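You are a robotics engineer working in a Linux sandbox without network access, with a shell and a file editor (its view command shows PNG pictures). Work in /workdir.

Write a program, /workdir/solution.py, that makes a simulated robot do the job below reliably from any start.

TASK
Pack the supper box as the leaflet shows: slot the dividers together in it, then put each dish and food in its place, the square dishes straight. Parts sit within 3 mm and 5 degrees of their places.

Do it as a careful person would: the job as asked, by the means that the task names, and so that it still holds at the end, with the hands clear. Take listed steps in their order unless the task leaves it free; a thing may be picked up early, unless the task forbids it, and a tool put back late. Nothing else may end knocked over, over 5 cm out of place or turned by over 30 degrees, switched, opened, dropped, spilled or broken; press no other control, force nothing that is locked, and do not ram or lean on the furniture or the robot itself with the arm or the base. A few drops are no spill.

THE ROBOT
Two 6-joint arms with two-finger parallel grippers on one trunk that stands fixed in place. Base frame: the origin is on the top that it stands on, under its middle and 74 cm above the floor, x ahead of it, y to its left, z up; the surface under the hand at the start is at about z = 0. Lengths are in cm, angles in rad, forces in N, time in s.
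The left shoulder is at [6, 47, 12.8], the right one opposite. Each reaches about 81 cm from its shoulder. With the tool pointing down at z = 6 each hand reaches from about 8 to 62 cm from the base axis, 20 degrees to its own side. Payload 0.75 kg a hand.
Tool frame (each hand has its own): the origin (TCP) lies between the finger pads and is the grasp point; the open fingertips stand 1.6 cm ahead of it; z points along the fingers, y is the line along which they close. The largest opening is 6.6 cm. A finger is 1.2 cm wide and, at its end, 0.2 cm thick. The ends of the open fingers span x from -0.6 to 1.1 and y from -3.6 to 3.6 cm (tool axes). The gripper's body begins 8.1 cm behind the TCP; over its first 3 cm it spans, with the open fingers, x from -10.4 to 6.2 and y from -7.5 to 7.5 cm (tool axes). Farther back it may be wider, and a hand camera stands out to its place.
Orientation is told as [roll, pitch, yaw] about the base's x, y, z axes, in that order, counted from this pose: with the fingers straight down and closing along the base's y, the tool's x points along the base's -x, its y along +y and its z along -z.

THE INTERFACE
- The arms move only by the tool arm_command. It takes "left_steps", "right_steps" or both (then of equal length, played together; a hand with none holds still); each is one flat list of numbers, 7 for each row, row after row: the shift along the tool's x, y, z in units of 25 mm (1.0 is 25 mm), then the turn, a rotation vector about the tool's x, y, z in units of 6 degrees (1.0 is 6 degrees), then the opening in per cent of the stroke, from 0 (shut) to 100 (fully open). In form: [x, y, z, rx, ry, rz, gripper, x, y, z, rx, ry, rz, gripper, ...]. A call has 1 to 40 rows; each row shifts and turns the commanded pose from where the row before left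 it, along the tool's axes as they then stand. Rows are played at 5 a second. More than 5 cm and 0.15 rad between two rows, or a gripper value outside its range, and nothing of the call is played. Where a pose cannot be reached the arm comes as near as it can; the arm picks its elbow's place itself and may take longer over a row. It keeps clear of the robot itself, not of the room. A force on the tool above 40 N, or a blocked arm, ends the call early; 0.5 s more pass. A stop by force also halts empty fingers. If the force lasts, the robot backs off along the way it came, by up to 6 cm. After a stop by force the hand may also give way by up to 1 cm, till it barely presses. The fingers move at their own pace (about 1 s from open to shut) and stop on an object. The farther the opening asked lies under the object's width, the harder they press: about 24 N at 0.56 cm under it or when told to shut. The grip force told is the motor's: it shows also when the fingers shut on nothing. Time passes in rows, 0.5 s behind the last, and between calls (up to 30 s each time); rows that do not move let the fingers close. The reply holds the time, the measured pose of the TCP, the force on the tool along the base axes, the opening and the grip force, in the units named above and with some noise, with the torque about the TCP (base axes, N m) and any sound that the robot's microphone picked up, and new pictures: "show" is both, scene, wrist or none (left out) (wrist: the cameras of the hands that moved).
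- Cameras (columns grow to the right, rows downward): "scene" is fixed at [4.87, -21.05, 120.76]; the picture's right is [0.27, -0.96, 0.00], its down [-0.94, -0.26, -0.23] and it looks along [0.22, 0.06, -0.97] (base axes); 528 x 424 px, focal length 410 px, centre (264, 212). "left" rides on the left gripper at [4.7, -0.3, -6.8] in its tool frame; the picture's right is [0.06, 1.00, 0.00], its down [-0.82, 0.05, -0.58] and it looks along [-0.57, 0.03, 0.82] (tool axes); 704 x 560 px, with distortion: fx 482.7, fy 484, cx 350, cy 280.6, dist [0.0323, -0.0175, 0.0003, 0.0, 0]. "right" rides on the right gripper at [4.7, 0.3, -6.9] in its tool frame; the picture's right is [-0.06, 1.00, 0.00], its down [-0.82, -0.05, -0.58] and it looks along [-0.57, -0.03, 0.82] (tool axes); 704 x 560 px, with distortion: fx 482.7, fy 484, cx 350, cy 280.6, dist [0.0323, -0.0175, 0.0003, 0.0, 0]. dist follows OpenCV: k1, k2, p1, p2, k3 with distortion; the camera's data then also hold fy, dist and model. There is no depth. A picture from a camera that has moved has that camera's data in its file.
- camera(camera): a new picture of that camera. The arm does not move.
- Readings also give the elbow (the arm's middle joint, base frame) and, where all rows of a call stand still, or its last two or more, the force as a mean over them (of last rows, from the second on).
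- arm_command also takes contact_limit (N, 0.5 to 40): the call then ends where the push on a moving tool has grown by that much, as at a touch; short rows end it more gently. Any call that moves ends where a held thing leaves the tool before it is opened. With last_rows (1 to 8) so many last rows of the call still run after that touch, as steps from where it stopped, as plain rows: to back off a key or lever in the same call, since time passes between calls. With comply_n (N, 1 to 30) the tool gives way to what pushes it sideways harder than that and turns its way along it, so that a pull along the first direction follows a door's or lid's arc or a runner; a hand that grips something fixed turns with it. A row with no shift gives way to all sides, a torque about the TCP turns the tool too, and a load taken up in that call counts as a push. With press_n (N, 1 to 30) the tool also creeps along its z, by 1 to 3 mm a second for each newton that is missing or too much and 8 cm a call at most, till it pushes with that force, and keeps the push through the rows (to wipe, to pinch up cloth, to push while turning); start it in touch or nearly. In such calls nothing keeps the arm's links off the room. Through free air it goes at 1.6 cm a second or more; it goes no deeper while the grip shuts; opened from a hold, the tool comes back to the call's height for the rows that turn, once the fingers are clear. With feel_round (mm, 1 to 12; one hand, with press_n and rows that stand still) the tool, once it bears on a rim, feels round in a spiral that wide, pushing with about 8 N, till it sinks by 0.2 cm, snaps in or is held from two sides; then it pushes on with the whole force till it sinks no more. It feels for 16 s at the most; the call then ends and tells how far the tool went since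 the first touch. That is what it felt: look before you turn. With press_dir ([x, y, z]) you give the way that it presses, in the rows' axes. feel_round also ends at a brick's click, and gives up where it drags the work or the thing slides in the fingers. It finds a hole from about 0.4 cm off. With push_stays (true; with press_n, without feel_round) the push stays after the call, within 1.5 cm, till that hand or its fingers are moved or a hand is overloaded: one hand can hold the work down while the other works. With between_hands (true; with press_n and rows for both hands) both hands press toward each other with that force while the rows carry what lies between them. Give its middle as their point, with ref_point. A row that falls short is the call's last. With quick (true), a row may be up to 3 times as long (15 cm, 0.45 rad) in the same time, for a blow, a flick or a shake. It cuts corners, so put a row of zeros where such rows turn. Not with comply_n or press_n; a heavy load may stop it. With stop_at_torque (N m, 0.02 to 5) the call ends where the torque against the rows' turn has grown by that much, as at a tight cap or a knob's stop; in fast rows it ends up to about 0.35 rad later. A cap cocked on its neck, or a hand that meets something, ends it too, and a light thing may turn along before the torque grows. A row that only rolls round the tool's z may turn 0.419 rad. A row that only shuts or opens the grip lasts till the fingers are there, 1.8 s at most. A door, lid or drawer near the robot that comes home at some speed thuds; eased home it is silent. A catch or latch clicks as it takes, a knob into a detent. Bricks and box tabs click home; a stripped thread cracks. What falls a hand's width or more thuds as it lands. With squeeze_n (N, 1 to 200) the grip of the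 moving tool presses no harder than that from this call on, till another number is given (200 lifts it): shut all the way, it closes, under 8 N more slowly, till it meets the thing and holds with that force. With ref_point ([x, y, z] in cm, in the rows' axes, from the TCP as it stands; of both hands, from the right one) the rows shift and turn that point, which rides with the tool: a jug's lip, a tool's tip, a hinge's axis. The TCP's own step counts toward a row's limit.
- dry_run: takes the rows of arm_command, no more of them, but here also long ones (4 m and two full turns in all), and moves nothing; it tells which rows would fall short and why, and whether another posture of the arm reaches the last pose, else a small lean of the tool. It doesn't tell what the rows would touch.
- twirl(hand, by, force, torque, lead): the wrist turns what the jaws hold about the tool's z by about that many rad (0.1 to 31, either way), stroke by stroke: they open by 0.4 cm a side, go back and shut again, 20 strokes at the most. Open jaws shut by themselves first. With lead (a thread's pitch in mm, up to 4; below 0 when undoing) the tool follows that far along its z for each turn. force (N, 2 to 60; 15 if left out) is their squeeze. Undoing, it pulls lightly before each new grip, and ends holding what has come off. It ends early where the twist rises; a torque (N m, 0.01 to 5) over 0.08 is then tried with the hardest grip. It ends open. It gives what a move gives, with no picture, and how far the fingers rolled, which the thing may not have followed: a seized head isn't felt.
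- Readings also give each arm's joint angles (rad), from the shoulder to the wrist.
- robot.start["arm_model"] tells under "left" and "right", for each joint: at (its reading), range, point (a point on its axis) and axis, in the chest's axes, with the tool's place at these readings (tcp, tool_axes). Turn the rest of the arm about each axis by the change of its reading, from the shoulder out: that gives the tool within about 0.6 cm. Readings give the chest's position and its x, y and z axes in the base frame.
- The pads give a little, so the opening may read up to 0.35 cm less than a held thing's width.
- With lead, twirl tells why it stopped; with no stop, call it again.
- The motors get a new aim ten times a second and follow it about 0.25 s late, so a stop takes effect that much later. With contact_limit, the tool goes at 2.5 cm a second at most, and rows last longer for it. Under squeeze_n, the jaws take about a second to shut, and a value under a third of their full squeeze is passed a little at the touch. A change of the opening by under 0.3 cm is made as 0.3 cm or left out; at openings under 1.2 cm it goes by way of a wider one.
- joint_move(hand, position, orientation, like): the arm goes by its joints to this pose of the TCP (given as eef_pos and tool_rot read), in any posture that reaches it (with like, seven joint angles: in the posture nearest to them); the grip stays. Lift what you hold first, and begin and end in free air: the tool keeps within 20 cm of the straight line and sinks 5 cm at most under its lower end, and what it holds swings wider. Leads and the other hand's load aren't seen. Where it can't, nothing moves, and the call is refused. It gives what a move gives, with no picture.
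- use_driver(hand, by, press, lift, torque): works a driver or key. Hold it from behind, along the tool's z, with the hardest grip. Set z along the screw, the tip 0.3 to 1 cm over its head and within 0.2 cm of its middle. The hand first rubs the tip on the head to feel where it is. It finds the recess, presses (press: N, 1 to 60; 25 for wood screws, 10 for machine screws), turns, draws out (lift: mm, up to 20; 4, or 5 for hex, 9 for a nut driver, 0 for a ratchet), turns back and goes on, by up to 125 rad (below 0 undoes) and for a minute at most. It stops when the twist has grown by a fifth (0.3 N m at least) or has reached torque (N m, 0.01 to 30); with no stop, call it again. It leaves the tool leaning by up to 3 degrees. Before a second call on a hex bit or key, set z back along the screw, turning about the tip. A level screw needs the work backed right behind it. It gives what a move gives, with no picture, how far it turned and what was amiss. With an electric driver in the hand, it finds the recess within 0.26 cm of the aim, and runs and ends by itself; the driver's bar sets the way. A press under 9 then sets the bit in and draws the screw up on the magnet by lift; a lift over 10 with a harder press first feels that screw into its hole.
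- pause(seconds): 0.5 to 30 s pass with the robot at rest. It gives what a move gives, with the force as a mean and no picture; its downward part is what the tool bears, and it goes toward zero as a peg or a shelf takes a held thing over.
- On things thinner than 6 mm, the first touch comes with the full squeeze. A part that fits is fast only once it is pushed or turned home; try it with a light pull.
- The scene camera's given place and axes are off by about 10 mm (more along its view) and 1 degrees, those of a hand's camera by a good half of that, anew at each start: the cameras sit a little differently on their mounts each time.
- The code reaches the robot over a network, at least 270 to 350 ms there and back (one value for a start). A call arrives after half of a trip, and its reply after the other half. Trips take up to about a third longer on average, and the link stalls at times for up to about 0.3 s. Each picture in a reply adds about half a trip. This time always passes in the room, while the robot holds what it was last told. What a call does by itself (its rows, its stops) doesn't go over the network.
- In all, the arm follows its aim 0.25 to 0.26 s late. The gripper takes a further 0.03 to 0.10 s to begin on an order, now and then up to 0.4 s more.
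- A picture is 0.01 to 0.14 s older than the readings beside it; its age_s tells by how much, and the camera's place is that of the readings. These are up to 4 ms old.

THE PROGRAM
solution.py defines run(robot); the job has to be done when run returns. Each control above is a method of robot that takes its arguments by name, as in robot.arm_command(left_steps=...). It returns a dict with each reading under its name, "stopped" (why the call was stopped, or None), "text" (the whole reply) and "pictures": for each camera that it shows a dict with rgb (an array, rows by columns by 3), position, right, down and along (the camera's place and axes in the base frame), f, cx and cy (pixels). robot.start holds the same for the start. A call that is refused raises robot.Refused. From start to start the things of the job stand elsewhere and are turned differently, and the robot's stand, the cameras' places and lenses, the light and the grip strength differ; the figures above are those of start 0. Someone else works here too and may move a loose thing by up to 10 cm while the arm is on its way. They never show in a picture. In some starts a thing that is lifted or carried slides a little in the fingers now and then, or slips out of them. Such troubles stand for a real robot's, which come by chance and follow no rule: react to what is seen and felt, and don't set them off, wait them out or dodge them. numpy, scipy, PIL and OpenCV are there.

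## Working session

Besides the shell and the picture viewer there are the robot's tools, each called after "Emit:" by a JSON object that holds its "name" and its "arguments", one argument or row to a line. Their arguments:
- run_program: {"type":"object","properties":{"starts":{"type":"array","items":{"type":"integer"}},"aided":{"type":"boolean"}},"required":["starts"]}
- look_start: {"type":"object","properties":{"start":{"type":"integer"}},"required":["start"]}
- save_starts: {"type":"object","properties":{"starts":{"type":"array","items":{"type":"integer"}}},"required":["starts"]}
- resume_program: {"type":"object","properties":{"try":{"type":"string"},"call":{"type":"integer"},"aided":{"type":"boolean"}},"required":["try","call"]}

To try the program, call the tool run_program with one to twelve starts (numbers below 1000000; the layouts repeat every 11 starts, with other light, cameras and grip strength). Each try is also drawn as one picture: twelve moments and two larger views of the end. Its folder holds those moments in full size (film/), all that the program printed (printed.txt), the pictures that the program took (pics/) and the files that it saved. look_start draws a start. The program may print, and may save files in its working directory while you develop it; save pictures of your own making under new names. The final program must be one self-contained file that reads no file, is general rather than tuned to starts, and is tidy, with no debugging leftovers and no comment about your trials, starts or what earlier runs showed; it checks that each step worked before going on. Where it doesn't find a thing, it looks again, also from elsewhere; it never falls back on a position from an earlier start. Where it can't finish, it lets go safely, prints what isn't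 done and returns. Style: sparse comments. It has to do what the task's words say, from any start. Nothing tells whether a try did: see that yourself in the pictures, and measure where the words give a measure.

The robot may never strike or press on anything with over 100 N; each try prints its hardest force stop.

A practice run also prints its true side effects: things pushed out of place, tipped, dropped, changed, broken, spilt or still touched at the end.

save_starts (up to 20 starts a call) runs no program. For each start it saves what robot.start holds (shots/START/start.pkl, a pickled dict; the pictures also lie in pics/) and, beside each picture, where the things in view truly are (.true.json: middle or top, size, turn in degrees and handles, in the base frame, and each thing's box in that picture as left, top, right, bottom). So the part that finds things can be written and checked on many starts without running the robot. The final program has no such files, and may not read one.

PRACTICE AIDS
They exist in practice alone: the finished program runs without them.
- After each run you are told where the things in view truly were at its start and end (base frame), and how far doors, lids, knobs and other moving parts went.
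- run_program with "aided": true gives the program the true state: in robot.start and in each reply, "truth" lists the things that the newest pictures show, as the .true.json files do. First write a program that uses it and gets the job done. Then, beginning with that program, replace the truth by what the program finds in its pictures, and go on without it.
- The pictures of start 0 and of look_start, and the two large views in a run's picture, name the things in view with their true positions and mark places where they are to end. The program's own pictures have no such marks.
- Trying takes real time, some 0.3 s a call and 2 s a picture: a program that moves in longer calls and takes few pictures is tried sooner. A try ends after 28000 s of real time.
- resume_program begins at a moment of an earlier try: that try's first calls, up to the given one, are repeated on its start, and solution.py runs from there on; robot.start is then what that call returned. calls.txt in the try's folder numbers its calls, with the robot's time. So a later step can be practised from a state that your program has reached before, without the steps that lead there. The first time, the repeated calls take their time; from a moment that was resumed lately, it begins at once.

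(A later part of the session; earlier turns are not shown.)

```bash
cd /workdir; cat src/70_job.py src/80_packer.py src/90_run.py
```

```text
# ---------------------------------------------------------------- the job

def grips(width, height, depth, offsets=(0,), attitude=np.eye(4), fee=0.0):
    """Tool poses in a thing's frame that reach depth beyond a point at height, with their widths and costs."""
    return [(attitude @ shift(along, 0, height) @ pointing(0, tilt * DEG) @ shift(z=depth), width,
             fee + (tilt / 35) ** 2 + (along / 5) ** 2)
            for along in offsets for tilt in (0, 15, -15, 30, -30, 40, -40, 50, -50)]


class Thing:
    """Something to be packed: its place in the box, the ways to grip it, and where it was last seen."""

    def __init__(self, kind, x, y, raised, squeeze, ways, yaw=0.0):
        self.kind, self.squeeze = kind, squeeze
        self.place = flat(x, y, yaw, BOX_FLOOR + raised + kind.size[2] / 2)
        self.spins = turn(Z, np.arange(0, 6.28, kind.period or 15 * DEG))
        if kind is RADISH:
            self.spins = np.vstack([self.spins, self.spins @ UPSIDE_DOWN])
        tools, self.widths, self.fees = map(np.array, zip(*ways))
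        self.grips = self.spins @ tools[:, None]
        self.divider = kind in (LONG_DIVIDER, SHORT_DIVIDER)
        self.pose, self.sure = None, False


def supper():
    """The things in the order of the leaflet."""
    def dish_grips(width, rim, depth):
        return grips(width, rim, depth) + grips(width - 0.2, 0, 0.4, attitude=UPSIDE_DOWN, fee=6)

    def slice_grips(kind):
        return grips(kind.size[1], 0.3, 0.25) + grips(kind.size[0], 0.3, 0.25, attitude=turn(Z, np.pi / 2), fee=0.7)

    def round_grips(width, height):
        return grips(width, height, 0.3) + grips(width, -height, 0.3, attitude=UPSIDE_DOWN, fee=6)

    short = grips(0.6, 0.9, 0.4, (2.8, -2.8, 5.5, -5.5))
    column, row, dish_floor = 9.2, 4.65, 0.3
    return [Thing(LONG_DIVIDER, 0, 0, 0, 200, grips(0.6, 0.9, 0.4, (0, 2.3, -2.3, 7, -7))),
            Thing(SHORT_DIVIDER, -4.6, 0, 0, 200, short, np.pi / 2),
            Thing(SHORT_DIVIDER, 4.6, 0, 0, 200, short, np.pi / 2),
            Thing(GREEN_DISH, column, row, 0, 10, dish_grips(5.6, 0.9, 0.6)),
            Thing(WHITE_DISH, 0, row, 0, 10, dish_grips(5.6, 0.9, 0.6)),
            Thing(BOWL, -column, row, 0, 10, dish_grips(5.3, 1.25, 0.8)),
            Thing(OMELETTE, column, row, dish_floor, 4, slice_grips(OMELETTE)),
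            Thing(SALMON, 0, row, dish_floor, 4, slice_grips(SALMON)),
            Thing(RADISH, -column, row, dish_floor, 4, grips(3.5, 0.85, 0.3)),
            Thing(SWEET, column, -row, 0, 4, round_grips(4.8, -0.3)),
            Thing(POT, 0, -row, 0, 8, round_grips(3.75, -0.15)),
            Thing(RICE, -column, -row, 0, 4, round_grips(5.25, -0.1))]


def strain(arm, tools):
    """How hard it is for an arm to come down to each tool pose; inf where it cannot."""
    joints, slant = arm.solve(np.array([tools, shift(z=TRAVEL_HEIGHT) @ tools])), np.abs(tools[..., 2, 1])
    good = within_limits(joints).all(0) & (np.ptp(joints, axis=0).max(-1) < 1) & (slant < 0.45)
    return np.where(good, stiffness(joints).sum(0) + 20 * slant ** 2, np.inf)


def stiffness(joints):
    """A cost that grows toward the ends of the joints' ranges."""
    return np.exp(np.minimum(np.abs(joints - (JOINT_LOW + JOINT_HIGH) / 2) - (JOINT_HIGH - JOINT_LOW) / 2, 1) / 0.15).sum(-1)


def cheapest(costs):
    return np.unravel_index(np.argmin(costs), np.shape(costs))


class Finder(Cell):
    """Keeps track of the box and the things."""

    def __init__(self, robot):
        super().__init__(robot)
        self.things, self.fixtures = supper(), []

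    def obstacles(self, but=None, sure=False):
        things = [thing for thing in self.things if thing is not but and thing.pose is not None and thing.sure >= sure]
        return (carried(self.box, BOX_WALLS) + self.fixtures
                + [part for thing in things for part in carried(thing.pose, thing.kind.blocks)])

    def in_box(self, pose):
        return (np.abs((inverse(self.box) @ pose)[:2, 3]) < np.array(BOX_INSIDE) / 2 + 1).all()

    def in_place(self, thing):
        steps = np.array([offset(self.box @ thing.place @ spin, thing.pose) for spin in thing.spins])
        step = steps[length(steps[:, 3:]).argmin()]
        note('miss', thing.kind.name, step[:3], step[3:] / DEG)
        ends = length(step[3:5]) * thing.kind.size[0] / 2 * thing.divider
        return (length(step[:2]) < 0.2 and abs(step[2]) + ends < 0.25 and length(step[3:5]) < 6 * DEG
                and abs(step[5]) * bool(thing.kind.period) < 3 * DEG)

    def awkwardness(self, box):
        """How hard the places are to reach; the box looks the same from both ends."""
        return sum(min((strain(arm, box @ thing.place @ thing.grips).min(1) + thing.fees * thing.widths).min()
                       for arm in self.arms) for thing in self.things[3:])

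    def take_stock(self):
        """Calibrates, then notes where everything seems to be."""
        views = self.calibrate()
        self.box = min(self.box, self.box @ turn(Z, np.pi), key=self.awkwardness)
        leaflet = leaflet_blocks(views)
        if leaflet:
            self.furniture = leaflet + PANTRY_CORNERS
        taken = [(self.box, np.array([14.4, 9.9, BOX_HEIGHT]))] + leaflet + POLE + STANDS
        for _, pose in BOARD.spot(views, taken, 2)[:1]:
            self.fixtures += carried(pose, BOARD.blocks)
        for _, pose in FULL_RACK.spot(views, taken, 2)[:1]:
            self.fixtures += carried(pose, [RACK])
            taken += carried(pose, FULL_RACK.blocks)
            for thing, (_, y) in zip(self.things, RACK_SLOTS):
                thing.pose = pose @ shift(y=y)
        found = [(score, thing, pose) for thing in self.things[3:] for score, pose in thing.kind.spot(views, taken, 4)]
        for _, thing, pose in sorted(found, key=first, reverse=True):
            if thing.pose is None and all(other.pose is None or length((other.pose - pose)[:2, 3]) > 3
                                          for other in self.things):
                thing.pose = pose

    def anchor(self, view):
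        """Corrects the camera pose of a picture by the box in it."""
        screens = [part for thing in self.things if thing.pose is not None and not thing.divider
                   for part in carried(thing.pose, thing.kind.blocks)]
        screens += [part for arm in self.arms if arm.held for part in carried(arm.tool() @ arm.hold, arm.held.kind.blocks)]
        screens = carried(inverse(self.box), screens)
        divided = all(thing.pose is not None and self.in_box(thing.pose) for thing in self.things[:3])
        seen, share, matches = refine(self.box, [0.4, 0.4, 0.15, 0.005, 0.005, 0.012], (25, 12, 6, 3, 3), [(view, view.camera)],
                                      functools.partial(match_box, blocks=screens, divided=divided))
        step = offset(self.box, seen)
        note('anchor', view, share, matches[0].sought, step[:3], step[3:] / DEG)
        if share < 0.4 or length(step[:2]) > 1 or abs(step[5]) > 3 * DEG:
            self.find_box()
            raise Trouble('the box was not where it had been')
        view.correction = self.box @ inverse(seen)

    def find_box(self):
        arms = [arm for arm in self.nearer(self.box[:3, 3]) if not arm.held]
        for spread in (1, 1.5):
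            views = self.inspect(moved(self.box, BOX_RIM * [spread, spread, 1]), 32 * spread, arms, [])
            for start in filter(np.any, [self.box, spot_box(views)]):
                start = start @ turn(Z, np.pi * (start[:2, 0] @ self.box[:2, 0] < 0))
                box, share, _ = refine(start, [2, 2, 0, 0, 0, 0.1], (45, 25, 12, 6, 3, 3),
                                       [(view, view.camera) for view in views], match_box, 0.1)
                note('find_box', share, offset(self.box, box))
                if share > 0.6:
                    for thing in self.things:
                        if thing.pose is not None and self.in_box(thing.pose):
                            thing.pose = box @ inverse(self.box) @ thing.pose
                    self.box = box
                    return
        raise Trouble('the box was not found again')

    def inspect(self, points, distance, arms, blocks):
        """Two pictures of the points from different sides."""
        for elevation, farther in ((60, 8), (35, 22)):
            for arm in arms:
                self.park(self.other(arm))
                top = self.look(arm, points, (distance, distance + farther), (elevation, 90), blocks)
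                side = top and self.look(arm, points, (distance, distance + 20), (35, 75), blocks, top)
                if side:
                    return [top, side]
        raise Trouble('no camera can look there')

    def examine(self, thing, pose):
        """Looks for a thing at and around a pose; tells whether it is there."""
        kind, blocks = thing.kind, self.obstacles(thing, sure=True)
        views = self.inspect(moved(pose, corners(kind.size + [1.5, 1.5, 0])), 18 + 0.45 * kind.size[0],
                             self.nearer(pose[:3, 3]), blocks)
        for view in views if self.in_box(pose) else ():
            self.anchor(view)
        score, found = kind.confirm(views, pose, blocks)
        if score < 0.6:
            score, found = max([(score, found), *kind.spot(views, blocks, 2, length(MAP - pose[:3, 3]) < 14)], key=first)
        note('examine', kind, views, score, found)
        if score > 0.4:
            thing.pose, thing.sure = found, length((found - pose)[:3, 3]) < 3
        return score > 0.4

    def locate(self, thing):
        """Finds a thing where it was last, else nearby, else anywhere on the table."""
        last, thing.pose = thing.pose, None if thing.pose is None else thing.pose
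        if last is not None and self.examine(thing, last):
            return
        thing.pose = None
        for count in (0, 2, 4)[last is None:]:
            views = self.survey(count) if count else self.inspect(last[:3, 3] + grid((-12, 0, 12), (-12, 0, 12), [0]), 36,
                                                                  self.nearer(last[:3, 3]), [])
            for score, pose in thing.kind.spot(views, self.obstacles(thing, sure=True), 4)[:1 + count // 2]:
                if score > 0.15 and self.examine(thing, pose):
                    return
        raise Trouble(f'the {thing.kind.name} was not found')


class Packer(Finder):
    """Moves the things to their places."""

    def effort(self, arm, tools, widths, thing):
        """The cost of each tool pose (inf where it is barred) and the gap around the hand there."""
        costs, blocks = strain(arm, tools), self.obstacles(thing)
        gaps = np.full(costs.shape, -1.0)
        for width in np.unique(widths):
            chosen = np.isfinite(costs) & (widths == width)
            if chosen.any():
                points, radii = hand_balls(width + 0.4, fine=True)
                points = moved(tools[chosen], points)
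                near = [part for part in blocks if distance_to([part], points[:, 0]) < 20]
                leeway = self.leeway(*arm.balls(arm.solve(tools[chosen])))
                free = ((points[..., 2] - radii).min(-1) > 0.05) & (leeway > 0.1)
                gaps[chosen] = np.where(free, distance_to(near, points, radii), -1)
                costs[chosen] += np.maximum(2 - leeway, 0) ** 2
        costs += 2 * np.maximum(0.8 - gaps, 0) ** 2 + 15 * np.maximum(0.1 - gaps, 0)
        return np.where(gaps > -0.18, costs, np.inf), gaps

    def onward(self, thing):
        """The cost of getting a thing to its place for each arm and way to grip it, and that of a detour."""
        tools = self.box @ thing.place @ thing.grips
        costs = np.array([self.effort(arm, tools, thing.widths[:, None], thing)[0].min(1) for arm in self.arms])
        detour = (costs + thing.fees).min() + (6 if thing.divider else 2.5)
        if np.isinf(detour):
            raise Trouble(f'the place of the {thing.kind.name} is out of reach')
        return dict(zip(self.arms, thing.fees + np.minimum(costs, detour))), detour

    def above(self, arm, tool):
        centres, radii = arm.balls(arm.solve(tool))
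        return shift(z=max(TRAVEL_HEIGHT + 0.6 - (centres[:, 2] - radii).min(), 0)) @ tool

    def rise(self, arm):
        tool = self.above(arm, arm.tool())
        if tool[2, 3] > arm.tool()[2, 3] + 0.5:
            arm.slide(tool, learn=0)

    def choose(self, thing):
        """The arm, grip, width and opening that promise most."""
        options = []
        for arm, onward in self.onward(thing)[0].items():
            costs, gaps = self.effort(arm, thing.pose @ thing.grips, thing.widths[:, None], thing)
            costs += onward[:, None] + self.random.uniform(0, 0.3, costs.shape)
            way, spin = cheapest(costs)
            opening = min(thing.widths[way] + 0.4 + np.clip(gaps[way, spin], 0, 1.6), FULL_OPENING)
            options.append((costs[way, spin], arm, thing.grips[way, spin], thing.widths[way], opening))
        cost, *choice = min(options, key=first)
        note('choose', thing.kind.name, [option[0] for option in options], choice[0].name, lean(choice[1] @ UPSIDE_DOWN) / DEG, choice[1][:3, 3], choice[2:])
        if np.isinf(cost):
            raise Trouble(f'the {thing.kind.name} is out of reach')
        return choice

    def take(self, arm, thing, pose, grip, width, standoff):
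        """From the standoff, looks at a thing once more, goes in and grips it."""
        kind, hold = thing.kind, inverse(grip)
        view = self.snap(arm)
        tip = 0.1 / kind.radius
        seen, share = kind.fit([view], pose, [0.4, 0.4, 0.15, tip, tip, 0.3 / kind.radius], (30, 14, 6, 3, 3),
                               self.obstacles(thing), 0)
        note('take', kind, view, share, kind.colouring([view], seen), seen, offset(pose, seen))
        if share < 0.4 or kind.colouring([view], seen) < 0.3:
            raise Trouble(f'the {kind.name} was not where it had been')
        if not kind.period:
            seen = shift(*(seen - pose)[:3, 3]) @ pose
        arm.settle(standoff @ seen @ grip, np.eye(4), corners((1, width, 0)), 0.15)
        arm.nudge(seen @ grip)
        arm.set_jaws(0, thing.squeeze)
        note('gripped', arm.opening, width, offset(seen @ grip, arm.tool()))
        if abs(arm.opening - width + 0.1) > min(0.6, 0.7 * width):
            arm.set_jaws(min(width + 1.5, FULL_OPENING))
            raise Trouble(f'the {kind.name} was not gripped well')
        arm.held, arm.hold, arm.width, thing.pose = thing, hold, width, None

    def pick(self, thing):
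        thing.sure = False
        arm, grip, width, opening = self.choose(thing)
        self.park(self.other(arm))
        tool, arm.jaws = thing.pose @ grip, opening
        top = moved(thing.pose, thing.kind.points)[:, 2].max()
        standoff = shift(z=top + 1 - tool[2, 3])
        self.travel(arm, arm.solve(self.above(arm, tool)))
        arm.slide(standoff @ tool)
        self.take(arm, thing, thing.pose, grip, width, standoff)
        self.rise(arm)

    def release(self, arm, gap):
        thing, pose = arm.held, arm.tool() @ arm.hold
        arm.set_jaws(min(arm.width + 0.4 + np.clip(gap, 0, 1), FULL_OPENING))
        arm.held, thing.pose = None, pose

    def gauge(self, arm):
        """Measures with an arm's own camera how a thing sits in its hand; returns the picture."""
        kind, view = arm.held.kind, self.snap(arm)
        hold, share = kind.fit([view], arm.hold, [0.3, 0.1, 0.2, 0.02, 0.1, 0.03], (40, 20, 10, 5, 3, 3), play=0,
                               cameras=[arm.mount])
        note('gauge', kind, view, share, arm.tool() @ hold, (hold - arm.hold)[:3, 3], offset(arm.hold, hold)[3:] / DEG)
        if share > 0.4:
            arm.hold = hold
        return view

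    def watch(self, arm, anchored):
        """Measures with the other arm's camera how a thing sits in the hand; returns the pictures."""
        kind, pose = arm.held.kind, arm.tool() @ arm.hold
        points = np.vstack([moved(pose, kind.hull)] + [moved(self.box, BOX_RIM)] * anchored)
        views = self.inspect(points, 20 + 0.3 * kind.size[0], [self.other(arm)], [])
        for view in views if anchored else ():
            self.anchor(view)
        seen, share = kind.fit(views, pose, [0.5, 0.5, 0.4, 0.05, 0.05, 0.03], (30, 14, 6, 3, 3), play=0.02 if anchored else 0.1)
        note('watch', kind, views, share, seen, offset(pose, seen)[:3], offset(pose, seen)[3:] / DEG)
        if share < 0.4:
            raise Trouble(f'the {kind.name} cannot be seen in the hand')
        arm.hold = inverse(arm.tool()) @ seen
        return views

    def put(self, arm, place, gap):
        kind = arm.held.kind
        self.park(self.other(arm))
        self.travel(arm, arm.solve(self.above(arm, place @ inverse(arm.hold))))
        view = self.gauge(arm)
        if self.in_box(place):
            self.anchor(view)
        aim = inverse(view.correction) @ place
        arm.slide(shift(z=BOX_HEIGHT + 0.7 - kind.foot(aim)) @ aim @ inverse(arm.hold))
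        arm.settle(shift(z=0.4) @ aim, arm.hold, corners(kind.size * [0.7, 0.7, 0]), [0.07, 0.07, 0.2])
        arm.nudge(aim @ inverse(arm.hold))
        note('put', offset(aim, arm.tool() @ arm.hold))
        self.release(arm, gap)
        self.rise(arm)

    def insert(self, arm, place):
        """Lowers a divider into its slots while the other arm looks on."""
        kind = arm.held.kind
        ends, clear = grid((-kind.size[0] / 2, kind.size[0] / 2), [0], [-1.8]), BOX_HEIGHT - BOX_FLOOR
        self.travel(arm, arm.solve(self.above(arm, place @ inverse(arm.hold))))
        arm.slide(shift(z=clear + 2) @ place @ inverse(arm.hold))
        views = self.watch(arm, True)
        arm.settle(shift(z=clear + 0.5) @ place, arm.hold, ends, [0.05, 0.09, 0.2])
        arm.nudge(shift(z=clear - 1.2) @ place @ inverse(arm.hold))
        view = self.snap(views[-1].arm)
        view.correction, pose = views[-1].correction, arm.tool() @ arm.hold
        seen, share = kind.fit([view], pose, [0.05, 0.05, 0.5, 0.03, 0.03, 0.003], (14, 6, 3, 3), carried(self.box, BOX_WALLS), 0)
        note('entered', kind, view, share, seen, moved(inverse(place) @ pose, ends) - ends, moved(inverse(place) @ seen, ends) - ends)
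        if (moved(seen, ends)[:, 2] > BOX_HEIGHT - 0.6).any():
            raise Trouble(f'the {kind.name} did not enter its slots')
        arm.nudge(shift(z=-0.3) @ place @ inverse(arm.hold))
        note('seated', offset(place, arm.tool() @ arm.hold))
        self.release(arm, 1)
        self.rise(arm)

    def relay(self, arm):
        """A free place on the table from which a thing gets on best, and the gap there; None if there is none."""
        thing = arm.held
        spots = self.random.uniform([8, -45, -np.pi], [58, 45, np.pi], (1500, 3))
        poses = np.array([flat(*spot, thing.kind.size[2] / 2) for spot in spots])
        blocks = self.obstacles(thing) + self.furniture + POLE + STANDS
        poses = poses[distance_to(blocks, poses[:, None, :3, 3]) > thing.kind.radius + 2.5]
        poses = poses[np.isfinite(strain(arm, poses @ inverse(arm.hold)))][:150]
        costs, gaps = self.effort(arm, poses @ inverse(arm.hold), arm.width, thing)
        costs += np.min([(strain(other, poses[:, None, None] @ thing.grips).min(2) + onward).min(1)
                         for other, onward in self.onward(thing)[0].items()], 0)
        note('relay', len(poses), costs.min(initial=np.inf))
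        return (poses[costs.argmin()], gaps[costs.argmin()]) if np.isfinite(costs).any() else None

    def meeting(self, giver):
        """The giver's joints, and a grip and width for the other hand, for a handover in the air."""
        thing, taker = giver.held, self.other(giver)
        mine, radii = hand_balls(giver.opening + 1)
        theirs = moved(giver.hold @ thing.grips, np.array([hand_balls(width + 2)[0] for width in thing.widths])[:, None])
        apart = np.min([(length(theirs - centre) - radii - radius).min(-1) for centre, radius in zip(mine, radii)], 0)
        fees = self.onward(thing)[0][taker][:, None] + np.maximum(3 - apart, 0) + np.where(apart > 1, 0, np.inf)
        ways, spins = np.unravel_index(np.argsort(fees, None)[:40], fees.shape)
        poses = np.array([shift(*self.random.uniform([18, -20, 14], [45, 20, 32])) @ turn(Z, self.random.uniform(0, 2 * np.pi))
                          @ motion(np.r_[0, 0, 0, self.random.normal(0, self.random.choice([0.1, 1]), 3)]) for _ in range(3000)])
        joints = giver.solve(poses @ inverse(giver.hold))
        poses, joints = poses[within_limits(joints)], joints[within_limits(joints)]
        tools = poses[:, None] @ thing.grips[ways, spins]
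        reaches = taker.solve(np.array([tools, tools @ shift(z=-8)]))
        costs = np.where(within_limits(reaches).all(0), stiffness(reaches).sum(0), np.inf)
        costs += fees[ways, spins] + (2 * stiffness(joints) + 1 - poses[:, 2, 2])[:, None]
        for k, j in zip(*np.unravel_index(np.argsort(costs, None)[:300], costs.shape)):
            if (np.isfinite(costs[k, j]) and self.room(taker, reaches[1, k, j], mate=joints[k]) > 1
                    and self.room(giver, joints[k], mate=reaches[1, k, j]) > 1):
                note('meeting', costs[k, j], apart[ways[j], spins[j]], poses[k][:3, 3], lean(poses[k]) / DEG)
                return joints[k], thing.grips[ways[j], spins[j]], thing.widths[ways[j]]
        raise Trouble(f'the {thing.kind.name} cannot be handed over')

    def hand_over(self, giver):
        thing, taker = giver.held, self.other(giver)
        joints, grip, width = self.meeting(giver)
        self.park(taker)
        self.travel(giver, joints)
        self.watch(giver, False)
        pose, taker.jaws = giver.tool() @ giver.hold, min(width + 2.2, FULL_OPENING)
        tool = pose @ grip
        self.travel(taker, taker.solve(tool @ shift(z=-8)))
        standoff = shift(*-(1 - moved(inverse(grip), thing.kind.points)[:, 2].min().clip(-3, 0)) * tool[:3, 2])
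        taker.slide(standoff @ tool)
        self.take(taker, thing, pose, grip, width, standoff)
        self.release(giver, 1)
        thing.pose = None
        giver.slide(giver.tool() @ shift(z=-7), learn=0)

    def deliver(self, arm):
        """Takes what an arm holds to its place, or passes it on."""
        thing = arm.held
        places = self.box @ thing.place @ thing.spins
        costs, gaps = self.effort(arm, places @ inverse(arm.hold), arm.width, thing)
        best = costs.argmin()
        note('deliver', thing.kind.name, arm.name, costs[best], gaps[best])
        if costs[best] < self.onward(thing)[1] + 1:
            return self.insert(arm, places[best]) if thing.divider else self.put(arm, places[best], gaps[best])
        spot = None if thing.divider else self.relay(arm)
        return self.put(arm, *spot) if spot else self.hand_over(arm)

    def recover(self):
        """Notes a lost load and lifts the hands."""
        for arm in self.arms:
            if arm.held:
                arm.play([arm.aimed()] * 4)
                if arm.opening < 0.3 * arm.width:
                    thing, pose = arm.held, level(arm.tool() @ arm.hold)
                    arm.held, thing.pose = None, thing.kind.resting(pose, 0)
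            self.rise(arm)

    def pack(self, thing):
        """Works on a thing until it is seen in its place."""
        for _ in range(30):
            note('step', self, thing)
            try:
                holders = [arm for arm in self.arms if arm.held]
                if holders:
                    self.deliver(holders[0])
                elif not thing.sure:
                    self.locate(thing)
                elif self.in_place(thing):
                    return
                else:
                    self.pick(thing)
            except Trouble as trouble:
                print(f'{thing.kind.name}: {trouble}')
                self.recover()
        raise Trouble(f'the {thing.kind.name} is not in its place')

    def pack_all(self):
        for thing in self.things[3:]:
            try:
                self.locate(thing)
            except Trouble as trouble:
                print(trouble)
        for thing in self.things:
            self.pack(thing)


def run(robot):
    packer = Packer(robot)
    try:
        packer.take_stock()
        packer.pack_all()
        print('The supper box is packed.')
    except Trouble as trouble:
        print(f'Not finished: {trouble}.')
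    for arm in packer.arms:
        packer.park(arm)
```

```bash
cd /workdir; cat dev/harness.py dev/calls.py dev/ed.py dev/build.sh dev/mont.py; cat solution.py; ls runs | tail -20; cat w/tplan.py
```

```text
"""dev wrapper: logging, overlays, checkpoints"""
import sys,os,pickle,time,traceback,glob
sys.path.insert(0,'/workdir/dev')
import sol; from sol import *
from rec import Rec,Replay,load,unpack,End
import show
from mont import mont
np.set_printoptions(precision=2,suppress=True,linewidth=250)
NAMES={BOWL:"little blue bowl",WHITE_DISH:"square white dish",GREEN_DISH:"square green dish",RADISH:"simmered radish round",SALMON:"grilled salmon piece",OMELETTE:"rolled omelette slice",RICE:"moulded rice cake",POT:"lidded soy pot",SWEET:"pink bean sweet",LONG_DIVIDER:'long divider',SHORT_DIVIDER:'short divider'}
ARM=('errors','aim','sag','way','jaws','hold','width','gain')
def state(p):
    return dict(arms=[{**{k:getattr(a,k) for k in ARM},'held':a.held and p.things.index(a.held)} for a in p.arms],things=[(t.pose,t.sure) for t in p.things],
                rest={k:v for k,v in vars(p).items() if k not in('arms','things')})
def restore(p,S):
    for a,d in zip(p.arms,S['arms']):
        for k in ARM: setattr(a,k,d[k])
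        a.set_errors(d['errors']); a.held=None if d['held'] is None else p.things[d['held']]
    for t,(pose,sure) in zip(p.things,S['things']): t.pose,t.sure=pose,sure
    vars(p).update(S['rest'])
def overlay(v,kind,pose):
    im=show.base(v); p=inverse(v.camera)@pose
    try:
        P,_,_=kind.outline(p,90); show.dots(im,project(v.lens,moved(p,P)),(255,255,0))
    except Exception: pass
    return im
class Log:
    def __init__(s,robot,base=0,pics=True):
        s.r=robot; s.f=open('log.txt','w'); s.base=base; s.p=None; s.t0=time.time(); s.k=0; s.pics=pics; os.makedirs('ov',exist_ok=True); os.makedirs('ck',exist_ok=True)
    def fmt(s,a):
        if isinstance(a,(View,Packer)): return ''
        if isinstance(a,Thing): return a.kind.name
        if isinstance(a,Kind): return a.name
        if isinstance(a,(float,np.floating)): return '%.2f'%a
        if isinstance(a,(list,tuple)): return ' '.join(s.fmt(b) for b in a)
        if isinstance(a,np.ndarray) and a.shape==(4,4): return '<%.2f %.2f %.2f y%.1f t%.1f>'%(*a[:3,3],heading(a)/DEG,lean(a)/DEG)
        if isinstance(a,np.ndarray): return ' '.join(str(a).split())
        return str(a)
    def truth(s,kind,pose):
        T=[t for t in s.r.last.get('truth') or [] if t['name']==NAMES.get(kind)]; B=s.r.truth.get('lacquer supper box')
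        if not T or not B or s.p.box is None: return ''
        tb=flat(*B['centre'][:2],B['yaw']*DEG); tb=tb@turn(Z,np.pi*(tb[:2,0]@s.p.box[:2,0]<0)); M=s.p.box@inverse(tb)
        t=min(T,key=lambda t:length(moved(M,np.array([t['centre']]))[0]-pose[:3,3])); tp=M@flat(*t['centre'][:2],t['yaw']*DEG,t['centre'][2]); per=kind.period/DEG
        return ' TRUE d%s y%.1f t%d'%(s.fmt(level(pose)[:3,:3].T@(tp-pose)[:3,3]),((heading(tp)-heading(pose))/DEG+per/2)%per-per/2 if per else 0,t['tilt'])
    def __call__(s,tag,*a):
        n=s.base+s.r.n; line=s.fmt(a)
        kind=next((x for x in a if isinstance(x,Kind)),None); pose=next((x for x in a if isinstance(x,np.ndarray) and x.shape==(4,4)),None)
        views=[v for x in a for v in (x if isinstance(x,list) else [x]) if isinstance(v,View)]
        if kind and pose is not None:
            line+=s.truth(kind,pose)
            if views and s.pics: mont([show.text(overlay(v,kind,pose),'%d %s'%(n,tag)) for v in views],'ov/%03d_%s.jpg'%(n,tag),len(views))
        if tag=='step': pickle.dump(state(a[0]),open('ck/%d.pkl'%n,'wb'))
        s.f.write('%d t%.0f r%.0f %s %s\n'%(n,s.r.last['time_s'],time.time()-s.t0,tag,' '.join(line.split()))); s.f.flush()
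def go(robot,resume=None,body=None,record=True):
    robot=Rec(robot) if record else robot; log=Log(robot,resume[1] if resume else 0); sol.note=log
    sol.print=lambda *a:(log('PRINT',*a),print(*a))
    init=Packer.__init__
    def hooked(p,r):
        log.p=p
        if resume:
            now=r.start; r.start=pickle.load(open('/workdir/runs/%s/start.pkl'%resume[0],'rb')); init(p,r)
            restore(p,pickle.load(open('/workdir/runs/%s/ck/%d.pkl'%resume,'rb')))
            for a in p.arms: a.read(now)
            p.take_stock=lambda:None
        else: init(p,r)
        pickle.dump(r.start,open('start.pkl','wb'))
    Packer.__init__=hooked
    try: body(Packer(robot)) if body else sol.run(robot)
    except Exception: log('CRASH',traceback.format_exc()); print(traceback.format_exc()[-600:])
    finally: Packer.__init__=init
import sys; sys.path.insert(0,'/workdir/dev')
from rec import load
import numpy as np,glob
L=load(glob.glob('/workdir/runs/%s*/rec.pkl'%sys.argv[1])[0]); a,b=map(int,sys.argv[2:4]); want=sys.argv[4].split(',') if len(sys.argv)>4 else []
for n in range(a,min(b+1,len(L))):
    nm,k,r=L[n]; h='left' if 'left_steps' in k else 'right'; rows=np.reshape(k.get(h+'_steps',[0]*7),(-1,7))
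    s='%d %s %dr sum%s g%.0f %s pos%s F%s op%.2f gf%.0f %s'%(n,h[0],len(rows),np.round(rows[:,:3].sum(0)*2.5,2),rows[-1,6],{a:b for a,b in k.items() if 'steps' not in a} or '',r[h+'_eef_pos'],r[h+'_ft_force'],r[h+'_opening'],r[h+'_grip_force'],r['stopped'] or '')
    for t in r.get('truth') or []:
        if any(w in t['name'] for w in want): s+=' | %s %s y%.0f t%d'%(t['name'][:8],t['centre'],t['yaw'],t['tilt'])
    ex=[l for l in r['text'].split('\n') if not l.startswith(('time_s','left_','right_','chest','pictures','truth'))]
    print(s.replace(', ',' '),*ex)
def sub(f,a,b):
    import glob
    f=glob.glob('/workdir/src/%s*'%f)[0]; s=open(f).read(); assert s.count(a)==1,(f,a,s.count(a)); open(f,'w').write(s.replace(a,b))
#!/bin/sh
cd /workdir; cat src/*.py > dev/sol.py
cat >> dev/sol.py <<'F'


def note(*a):
    pass
F
import sys,cv2,numpy as np,os
def mont(files,out,cols=3,scale=1.0,rot=False):
    ims=[]
    for f in files:
        im=cv2.imread(f) if isinstance(f,str) else f
        if rot: im=im[::-1,::-1].copy()
        if scale!=1: im=cv2.resize(im,None,fx=scale,fy=scale,interpolation=cv2.INTER_AREA if scale<1 else cv2.INTER_CUBIC)
        if isinstance(f,str): cv2.putText(im,os.path.basename(f)[:-4],(4,16),0,.5,(0,255,0),1)
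        ims.append(im)
    H=max(i.shape[0] for i in ims);W=max(i.shape[1] for i in ims)
    rows=(len(ims)+cols-1)//cols
    o=np.zeros((rows*H,cols*W,3),np.uint8)
    for k,im in enumerate(ims): o[k//cols*H:k//cols*H+im.shape[0],k%cols*W:k%cols*W+im.shape[1]]=im
    cv2.imwrite(out,o)
if __name__=='__main__':
    mont(sys.argv[4:],sys.argv[1],int(sys.argv[2]),float(sys.argv[3].rstrip('r')),sys.argv[3].endswith('r'))
import sys,os; sys.path.insert(0,'/workdir/dev')
import harness,sol
from sol import *
def body(p):
    arm=p.arms[0]; thing=arm.held; kind=thing.kind; note=sol.note
    places=p.box@thing.place@thing.spins; place=places[p.effort(arm,places@inverse(arm.hold),arm.width,thing)[0].argmin()]
    ends, clear = grid((-kind.size[0] / 2, kind.size[0] / 2), [0], [-1.8]), BOX_HEIGHT - BOX_FLOOR
    p.travel(arm, arm.solve(p.above(arm, place @ inverse(arm.hold))))
    arm.slide(shift(z=clear + 2) @ place @ inverse(arm.hold))
    views = p.watch(arm, True)
    arm.settle(shift(z=clear + 0.5) @ place, arm.hold, ends, [0.05, 0.09, 0.2])
    arm.nudge(shift(z=clear - 1.0) @ place @ inverse(arm.hold))
    def rep(): note('at',(moved(inverse(place)@arm.tool()@arm.hold,ends)-ends),(arm.aimed()-arm.joints)/DEG,arm.joints,arm.reply['left_ft_force'],arm.reply['left_wrist_torque'])
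    rep()
    if MODE==0:
        for k in range(12):
            arm.nudge(shift(z=-.7)@arm.tool()); rep()
            if arm.reply['left_ft_force'][2]>30: break
    elif MODE==2:
        for f in (6,9,12,15,18,21,21,24,24):
            push(arm,f); rep()
        push(arm,0); rep(); arm.set_jaws(2); arm.held=None; p.rise(arm); p.snap(views[-1].arm)
        t=[t for t in views[-1].arm.reply['truth'] if 'long' in t['name']][0]; note('truth',t)
        for s in (11,-11):
            arm.jaws=0
            tools=p.box@shift(s,0,4.2)@np.array([pointing(y,0) for y in(np.pi/2,-np.pi/2)]); tool=tools[strain(arm,tools).argmin()]
            p.park(p.arms[1]); p.travel(arm,arm.solve(shift(z=5)@tool)); top=t['foot_top_z'][1] if s>0 else 4.5
            arm.settle(shift(z=top-4.2+.5)@tool,np.eye(4),np.zeros((1,3)),.15); arm.nudge(shift(z=top-4.2-.5)@tool); rep()
            for f in (4,7,10,13,16,16,16):
                push(arm,f); rep()
            push(arm,0); p.rise(arm)
    else:
        down=(-arm.tcp[2,:3]).tolist()
        for f in (12,22):
            arm.play([arm.aimed()]*15,press_n=f,press_dir=down); rep(); arm.play([arm.aimed()]*3); rep()
    arm.set_jaws(2); rep(); arm.held=None; p.rise(arm); rep(); p.snap(views[-1].arm)
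MODE=2
K=np.array([200,240,200,100,120,40])
def push(arm,f):
    q=arm.joints; drop=np.array([(links(q+d)[2]-links(q)[2])[2,3] for d in np.eye(6)*1e-5])/1e-3
    aim=q+arm.sag-f*drop/K
    arm.play(np.linspace(arm.aimed(),aim,4)[1:])

def run(robot):
    harness.go(robot,('015_start8',106),body)
009_start5
010_start0
011_start0
012_start0
012_start3
013_start1
013_start10
013_start2
013_start4
013_start5
013_start6
013_start7
013_start8
013_start9
014_start1
015_start8
015_start9
016_start8
017_start8
018_start8
exec(open('/workdir/dev/data.py').read())
import pickle
NAMES={v:k for k,v in KINDS.items()}; NAMES.update({LONG_DIVIDER:'long divider',SHORT_DIVIDER:'short divider'})
for st in map(int,sys.argv[1:]):
    class R: start=pickle.load(open(f'/workdir/shots/{st}/start.pkl','rb'))
    D=pickle.load(open(sorted(glob.glob(f'/workdir/runs/*_start{st}/views.pkl'))[-1],'rb')); T=D['things']; c=Packer(R); c.box=D['box']
    for a,e in zip(c.arms,D['errors']): a.set_errors(e); a.joints=PARKED
    c.box=min(c.box,c.box@turn(Z,np.pi),key=c.awkwardness)
    P=lambda t:flat(*t['centre'][:2],t['yaw']*DEG,t['centre'][2])@(turn(Y,np.pi/2) if t['tilt']>60 else np.eye(4))
    L=[t for t in T if t['name']=='leaflet'][0]
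    c.furniture=carried(P(L),[(shift(y=-2.65) @ turn(X, 62 * DEG) @ shift(z=-2), np.array([21.2, 15, 2.1])),block(0, 4, -3, 21.2, 6, 10)])+PANTRY_CORNERS
    c.fixtures=carried(P([t for t in T if t['name']=='food board'][0]),BOARD.blocks)+carried(shift(z=1.6)@P([t for t in T if t['name']=='divider rack'][0]),[RACK])
    used=[]
    for th in c.things:
        t=[t for t in sorted(T,key=lambda t:-t['centre'][0]) if t['name']==NAMES[th.kind] and not any(t is u for u in used)][0]; used.append(t); th.pose=P(t); th.sure=True
    s=''; t0=time.time()
    for th in c.things:
        s+=' | '+th.kind.name[:6]
        try:
          for it in range(5):
            if not any(a.held for a in c.arms):
                arm,grip,w,op=c.choose(th); arm.held,arm.hold,arm.width,arm.opening=th,inverse(grip),w,w; s+=' %s%d'%(arm.name[0].upper(),round(lean(grip@UPSIDE_DOWN)/DEG))
                if th.divider: s+='@%.0f'%abs(grip[0,3])
                if op-w<.8: s+='(o%.1f)'%(op-w)
            places=c.box@th.place@th.spins; costs,gaps=c.effort(arm,places@inverse(arm.hold),arm.width,th); b=costs.argmin()
            if costs[b]<c.onward(th)[1]+1: s+=' c%.1f'%costs[b]+(' g%.2f'%gaps[b] if gaps[b]<.3 else ''); th.pose=places[b]; arm.held=None; break
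            spot=None if th.divider else c.relay(arm)
            if spot: th.pose=spot[0]; arm.held=None; s+=' T(%.0f,%.0f)'%tuple(th.pose[:2,3])
            else:
                q,grip,w=c.meeting(arm); arm.held=None; arm=c.other(arm); arm.held,arm.hold,arm.width,arm.opening=th,inverse(grip),w,w; s+=' H%d@%.0f'%(round(lean(grip@UPSIDE_DOWN)/DEG),abs(grip[0,3]))
        except Trouble as e:
            s+=' !!'+str(e)
            for a in c.arms: a.held=None
            th.pose=c.box@th.place
    print(st,'%.0fs'%(time.time()-t0),s,flush=True)
```

```bash
cd /workdir; cat runs/018_start8/log.txt | cut -c1-260; cat dev/rec.py; ls runs/015_start8 runs/015_start8/ck
```

```text
112 t320 r23 anchor 0.93 153 [-0.01 -0.02 -0.01] [ 0.05 -0.05 0.02]
112 t320 r23 anchor 0.93 219 [0.04 0.04 0.1 ] [-0.08 -0.01 0.07]
112 t320 r23 watch long divider 0.99 <23.46 7.26 8.22 y-7.1 t1.2> [-0.09 0.11 -0.23] [ 1.15 0.17 -0.03] TRUE d[-0.05 -0.02 -0.12] y0.5 t0
113 t322 r24 settle left 0 [0.32 0.05 0.16]
114 t324 r26 settle left 1 [0.08 0.02 0.11]
115 t325 r28 settle left 2 [0.04 0.06 0.05]
116 t327 r30 at [[0.08 0.07 2.96] [0.08 0.06 3.1 ]] [ 0.06 0.57 0.81 -0.33 -0.87 -0.46] [-1.29 0.28 1.76 0.31 1.02 1.81] -1.40 2.70 9.00 0.19 -0.22 0.03
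117 t329 r32 at [[0.06 0.1 2.93] [0.06 0.04 3.07]] [-0.06 0.17 0.82 -0.32 -0.31 -0.42] [-1.29 0.28 1.77 0.31 1.02 1.82] 0.50 -0.30 5.60 0.07 -0.13 -0.03
118 t330 r34 at [[0.03 0.15 2.87] [0.03 0.04 3.07]] [-0. 0.52 0.96 -0.55 -0.23 -0.27] [-1.29 0.27 1.77 0.32 1.01 1.81] 0.40 -3.50 9.70 0.02 -0.22 0.05
119 t332 r35 at [[0.01 0.14 2.8 ] [0.01 0.08 3.04]] [-0. 0.76 1.28 -0.65 -0.27 -0.04] [-1.29 0.27 1.77 0.32 1.01 1.81] 1.30 -3.10 10.30 0.02 0.09 -0.02
120 t333 r37 at [[-0.01 0.14 2.69] [-0.01 0.13 2.96]] [-0.05 1.09 1.4 -0.65 -0.06 -0.11] [-1.29 0.27 1.78 0.32 1.01 1.8 ] 2.50 -5.50 12.90 -0.06 0.05 -0.07
121 t334 r38 at [[0.01 0.16 2.54] [0.01 0.18 2.86]] [-0.07 1.37 1.59 -0.81 0.06 -0.06] [-1.29 0.27 1.78 0.32 1. 1.8 ] 2.20 -4.30 13.80 -0.20 -0.10 -0.03
122 t336 r40 at [[0.01 0.17 2.2 ] [0.01 0.15 2.58]] [-0.07 1.53 1.66 -0.94 0.47 -0.11] [-1.29 0.28 1.79 0.33 0.99 1.8 ] 4.90 -8.50 13.40 -0.21 0.08 -0.02
123 t337 r42 at [[0.01 0.16 1.9 ] [0.01 0.19 2.22]] [-0.1 1.25 2.08 -0.74 -0.07 -0.18] [-1.29 0.28 1.79 0.33 0.98 1.79] 4.50 -10.20 13.30 -0.12 0.16 -0.02
124 t339 r44 at [[0.07 0.13 1.45] [0.06 0.16 1.77]] [-0.14 1.52 2.08 -0.94 0.47 -0.13] [-1.29 0.29 1.8 0.33 0.97 1.79] 4.20 -8.80 16.20 -0.05 0.13 -0.01
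125 t340 r46 at [[0.08 0.19 1.13] [0.08 0.16 1.51]] [-0.08 1.85 1.88 -1.03 0.43 -0.17] [-1.29 0.29 1.8 0.34 0.96 1.79] 2.70 -7.20 16.20 -0.03 0.04 0.00
126 t342 r48 at [[0.05 0.16 1.11] [0.05 0.12 1.49]] [-0.05 -0.44 0.34 -0.14 -0.28 -0.31] [-1.29 0.29 1.81 0.34 0.95 1.79] 1.20 -2.20 -0.90 0.04 0.25 -0.01
129 t346 r52 truth {'name': 'long divider', 'centre': [23.0, 7.2, 3.9], 'size': [26.8, 0.6, 3.6], 'yaw': -7.0, 'tilt': 4, 'foot_top_z': [1.2, 6.7]}
132 t356 r59 settle left 0 [0.11 0.05 0. ]
133 t357 r60 at [[ 24.23 -13.87 6.82] [ -2.68 11.97 -0.29]] [ 0.21 0.21 1. -0.02 -0.64 -0.08] [-0.98 0.57 1.25 0.02 1.34 0.7 ] 1.60 -0.10 1.70 0.11 0.02 -0.02
134 t359 r61 at [[ 24.23 -13.86 6.74] [ -2.68 12. -0.31]] [-0.02 -0.24 1.07 -0.12 -0.73 -0.18] [-0.98 0.57 1.25 0.02 1.34 0.69] 1.00 -0.80 0.60 0.05 0.05 -0.04
135 t360 r62 at [[ 24.09 -13.71 6.1 ] [ -2.89 12.2 -0.72]] [-0.05 -0.2 0.94 0.01 -0.67 -0.24] [-0.98 0.58 1.26 0.02 1.34 0.69] -0.90 1.80 0.70 -0.06 -0.01 -0.01
136 t362 r63 at [[ 23.92 -13.5 5.34] [ -3.12 12.48 -1.22]] [-0.04 0.21 0.86 -0.08 -0.44 -0.2 ] [-0.98 0.58 1.27 0.02 1.33 0.69] -0.20 -0.20 2.80 0.09 0.08 -0.02
137 t363 r65 at [[ 23.9 -13.51 5.12] [ -3.11 12.47 -1.5 ]] [-0.04 0.85 1.35 -0.04 -0.15 -0.28] [-0.98 0.58 1.28 0.02 1.32 0.7 ] 2.40 -4.10 9.50 -0.06 -0.08 -0.01
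138 t365 r67 at [[ 23.96 -13.48 4.87] [ -3.06 12.48 -1.77]] [-0.08 1.15 1.65 -0.13 -0.18 -0.18] [-0.98 0.58 1.28 0.02 1.31 0.69] 0.80 -2.30 13.70 -0.15 -0.06 0.00
139 t366 r68 at [[ 23.96 -13.48 4.87] [ -3.06 12.48 -1.77]] [-0.04 1.25 2. -0.08 -0.74 -0.22] [-0.98 0.58 1.28 0.02 1.31 0.69] 0.70 -0.70 17.60 -0.05 -0.03 -0.02
140 t368 r70 at [[ 23.96 -13.48 4.87] [ -3.06 12.48 -1.77]] [-0.04 1.25 2. -0.08 -0.74 -0.22] [-0.98 0.58 1.28 0.02 1.31 0.69] 0.30 -1.70 17.90 -0.09 -0.02 -0.03
144 t375 r76 settle left 0 [0.09 0.14 0.15]
145 t376 r77 at [[ 2.13 -13.67 4.82] [-24.73 12.2 -2.19]] [ 0.62 1.04 0.68 -0.43 -1.28 0.59] [-1.42 0.26 1.83 0.03 1.07 0.25] -3.00 7.10 18.70 0.32 0.04 0.03
146 t378 r79 at [[ 2.12 -13.67 4.82] [-24.74 12.19 -2.19]] [ 0.22 0.19 0.56 -0.32 -0.35 0.39] [-1.42 0.26 1.83 0.03 1.07 0.25] -0.80 -3.00 7.00 0.11 0.04 -0.03
147 t379 r80 at [[ 2.12 -13.67 4.85] [-24.74 12.18 -2.22]] [ 0.19 0.53 0.69 -0.29 -0.22 0.35] [-1.42 0.25 1.83 0.03 1.07 0.25] -1.10 -0.80 11.80 0.15 -0.02 0.00
148 t381 r81 at [[ 2.13 -13.66 4.84] [-24.71 12.19 -2.22]] [ 0.24 0.77 0.96 -0.46 -0.32 0.48] [-1.42 0.25 1.84 0.04 1.07 0.25] 0.70 -1.90 13.40 0.04 0.02 0.03
149 t382 r83 at [[ 2.12 -13.63 4.87] [-24.72 12.21 -2.24]] [ 0.18 1.13 1.06 -0.31 -0.2 0.34] [-1.42 0.25 1.84 0.03 1.07 0.25] -0.20 -1.20 17.50 0.05 0.01 -0.03
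150 t384 r84 at [[ 2.12 -13.62 4.88] [-24.72 12.21 -2.25]] [ 0.19 1.35 1.38 -0.34 -0.29 0.36] [-1.42 0.25 1.84 0.03 1.07 0.25] -1.10 -0.70 20.20 0.17 0.02 0.02
151 t385 r86 at [[ 2.13 -13.6 4.9 ] [-24.7 12.21 -2.29]] [ 0.2 1.39 1.29 -0.38 -0.17 0.39] [-1.42 0.25 1.84 0.03 1.06 0.25] 0.00 -0.90 19.40 0.14 0.00 0.00
152 t386 r87 at [[ 2.13 -13.59 4.93] [-24.7 12.21 -2.31]] [ 0.19 1.38 1.33 -0.32 -0.21 0.35] [-1.42 0.25 1.84 0.03 1.06 0.25] 0.60 -2.70 18.80 0.09 0.04 0.03
155 t391 r92 at [[ 2.27 -13.51 8.06] [-24.5 12.31 0.86]] [-0.04 -1.07 -0.18 -0.23 -0.2 -0.04] [-1.42 0.2 1.79 0.03 1.16 0.26] 0.00 -1.00 -1.30 0.12 -0.02 0.01
155 t391 r92 at [[ 2.27 -13.51 8.06] [-24.5 12.31 0.86]] [-0.04 -1.07 -0.18 -0.23 -0.2 -0.04] [-1.42 0.2 1.79 0.03 1.16 0.26] 0.00 -1.00 -1.30 0.12 -0.02 0.01
"""dev wrapper: records calls and replies"""
import pickle, numpy as np, cv2, time, os
def pack(r):
    r=dict(r); r['pictures']={k:{**p,'rgb':cv2.imencode('.png',p['rgb'])[1]} for k,p in (r.get('pictures') or {}).items()}; return r
def unpack(r):
    r=dict(r); r['pictures']={k:{**p,'rgb':cv2.imdecode(p['rgb'],1)} for k,p in r['pictures'].items()}; return r
class Rec:
    def __init__(s,robot,name='rec.pkl'):
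        s.robot=robot; s.start=robot.start; s.Refused=robot.Refused; s.f=open(name,'wb'); s.n=0; s.truth={}; s.note(robot.start)
        pickle.dump(('start',{},pack(robot.start)),s.f)
    def note(s,r):
        s.last=r
        for t in r.get('truth') or []: s.truth[t['name']]=t
    def __getattr__(s,name):
        if name.startswith('__'): raise AttributeError(name)
        def call(**k):
            r=getattr(s.robot,name)(**k); s.n+=1; s.note(r); pickle.dump((name,k,pack(r)),s.f); s.f.flush(); return r
        return call
def load(path):
    out=[]
    with open(path,'rb') as f:
        while True:
            try: out.append(pickle.load(f))
            except (EOFError,pickle.UnpicklingError): return out
class End(BaseException): pass
class Replay:
    class Refused(Exception): pass
    def __init__(s,path,strict=True):
        s.L=load(path); s.start=unpack(s.L[0][2]); s.n=0; s.strict=strict; s.truth={}; s.note(s.start)
    note=Rec.note
    def __getattr__(s,name):
        if name.startswith('__'): raise AttributeError(name)
        def call(**k):
            s.n+=1
            if s.n>=len(s.L): raise End('end of record')
            nm,kk,r=s.L[s.n]
            if nm!=name or set(kk)!=set(k): raise End(f'diverged at {s.n}: {name} {list(k)} vs {nm} {list(kk)}')
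            if s.strict:
                for a in k:
                    if a.endswith('_steps') and (len(k[a])!=len(kk[a]) or np.abs(np.array(k[a])-kk[a]).max()>.15): raise End(f'rows differ at {s.n}')
            r=unpack(r); s.note(r); return r
        return call
runs/015_start8:
calls.txt
ck
film
film.png
log.txt
ov
pics
printed.txt
rec.pkl
solution.py
start.pkl

runs/015_start8/ck:
106.pkl
118.pkl
130.pkl
147.pkl
163.pkl
179.pkl
195.pkl
211.pkl
227.pkl
243.pkl
259.pkl
275.pkl
282.pkl
298.pkl
314.pkl
330.pkl
346.pkl
357.pkl
368.pkl
384.pkl
400.pkl
411.pkl
427.pkl
443.pkl
459.pkl
475.pkl
491.pkl
507.pkl
93.pkl
98.pkl
```

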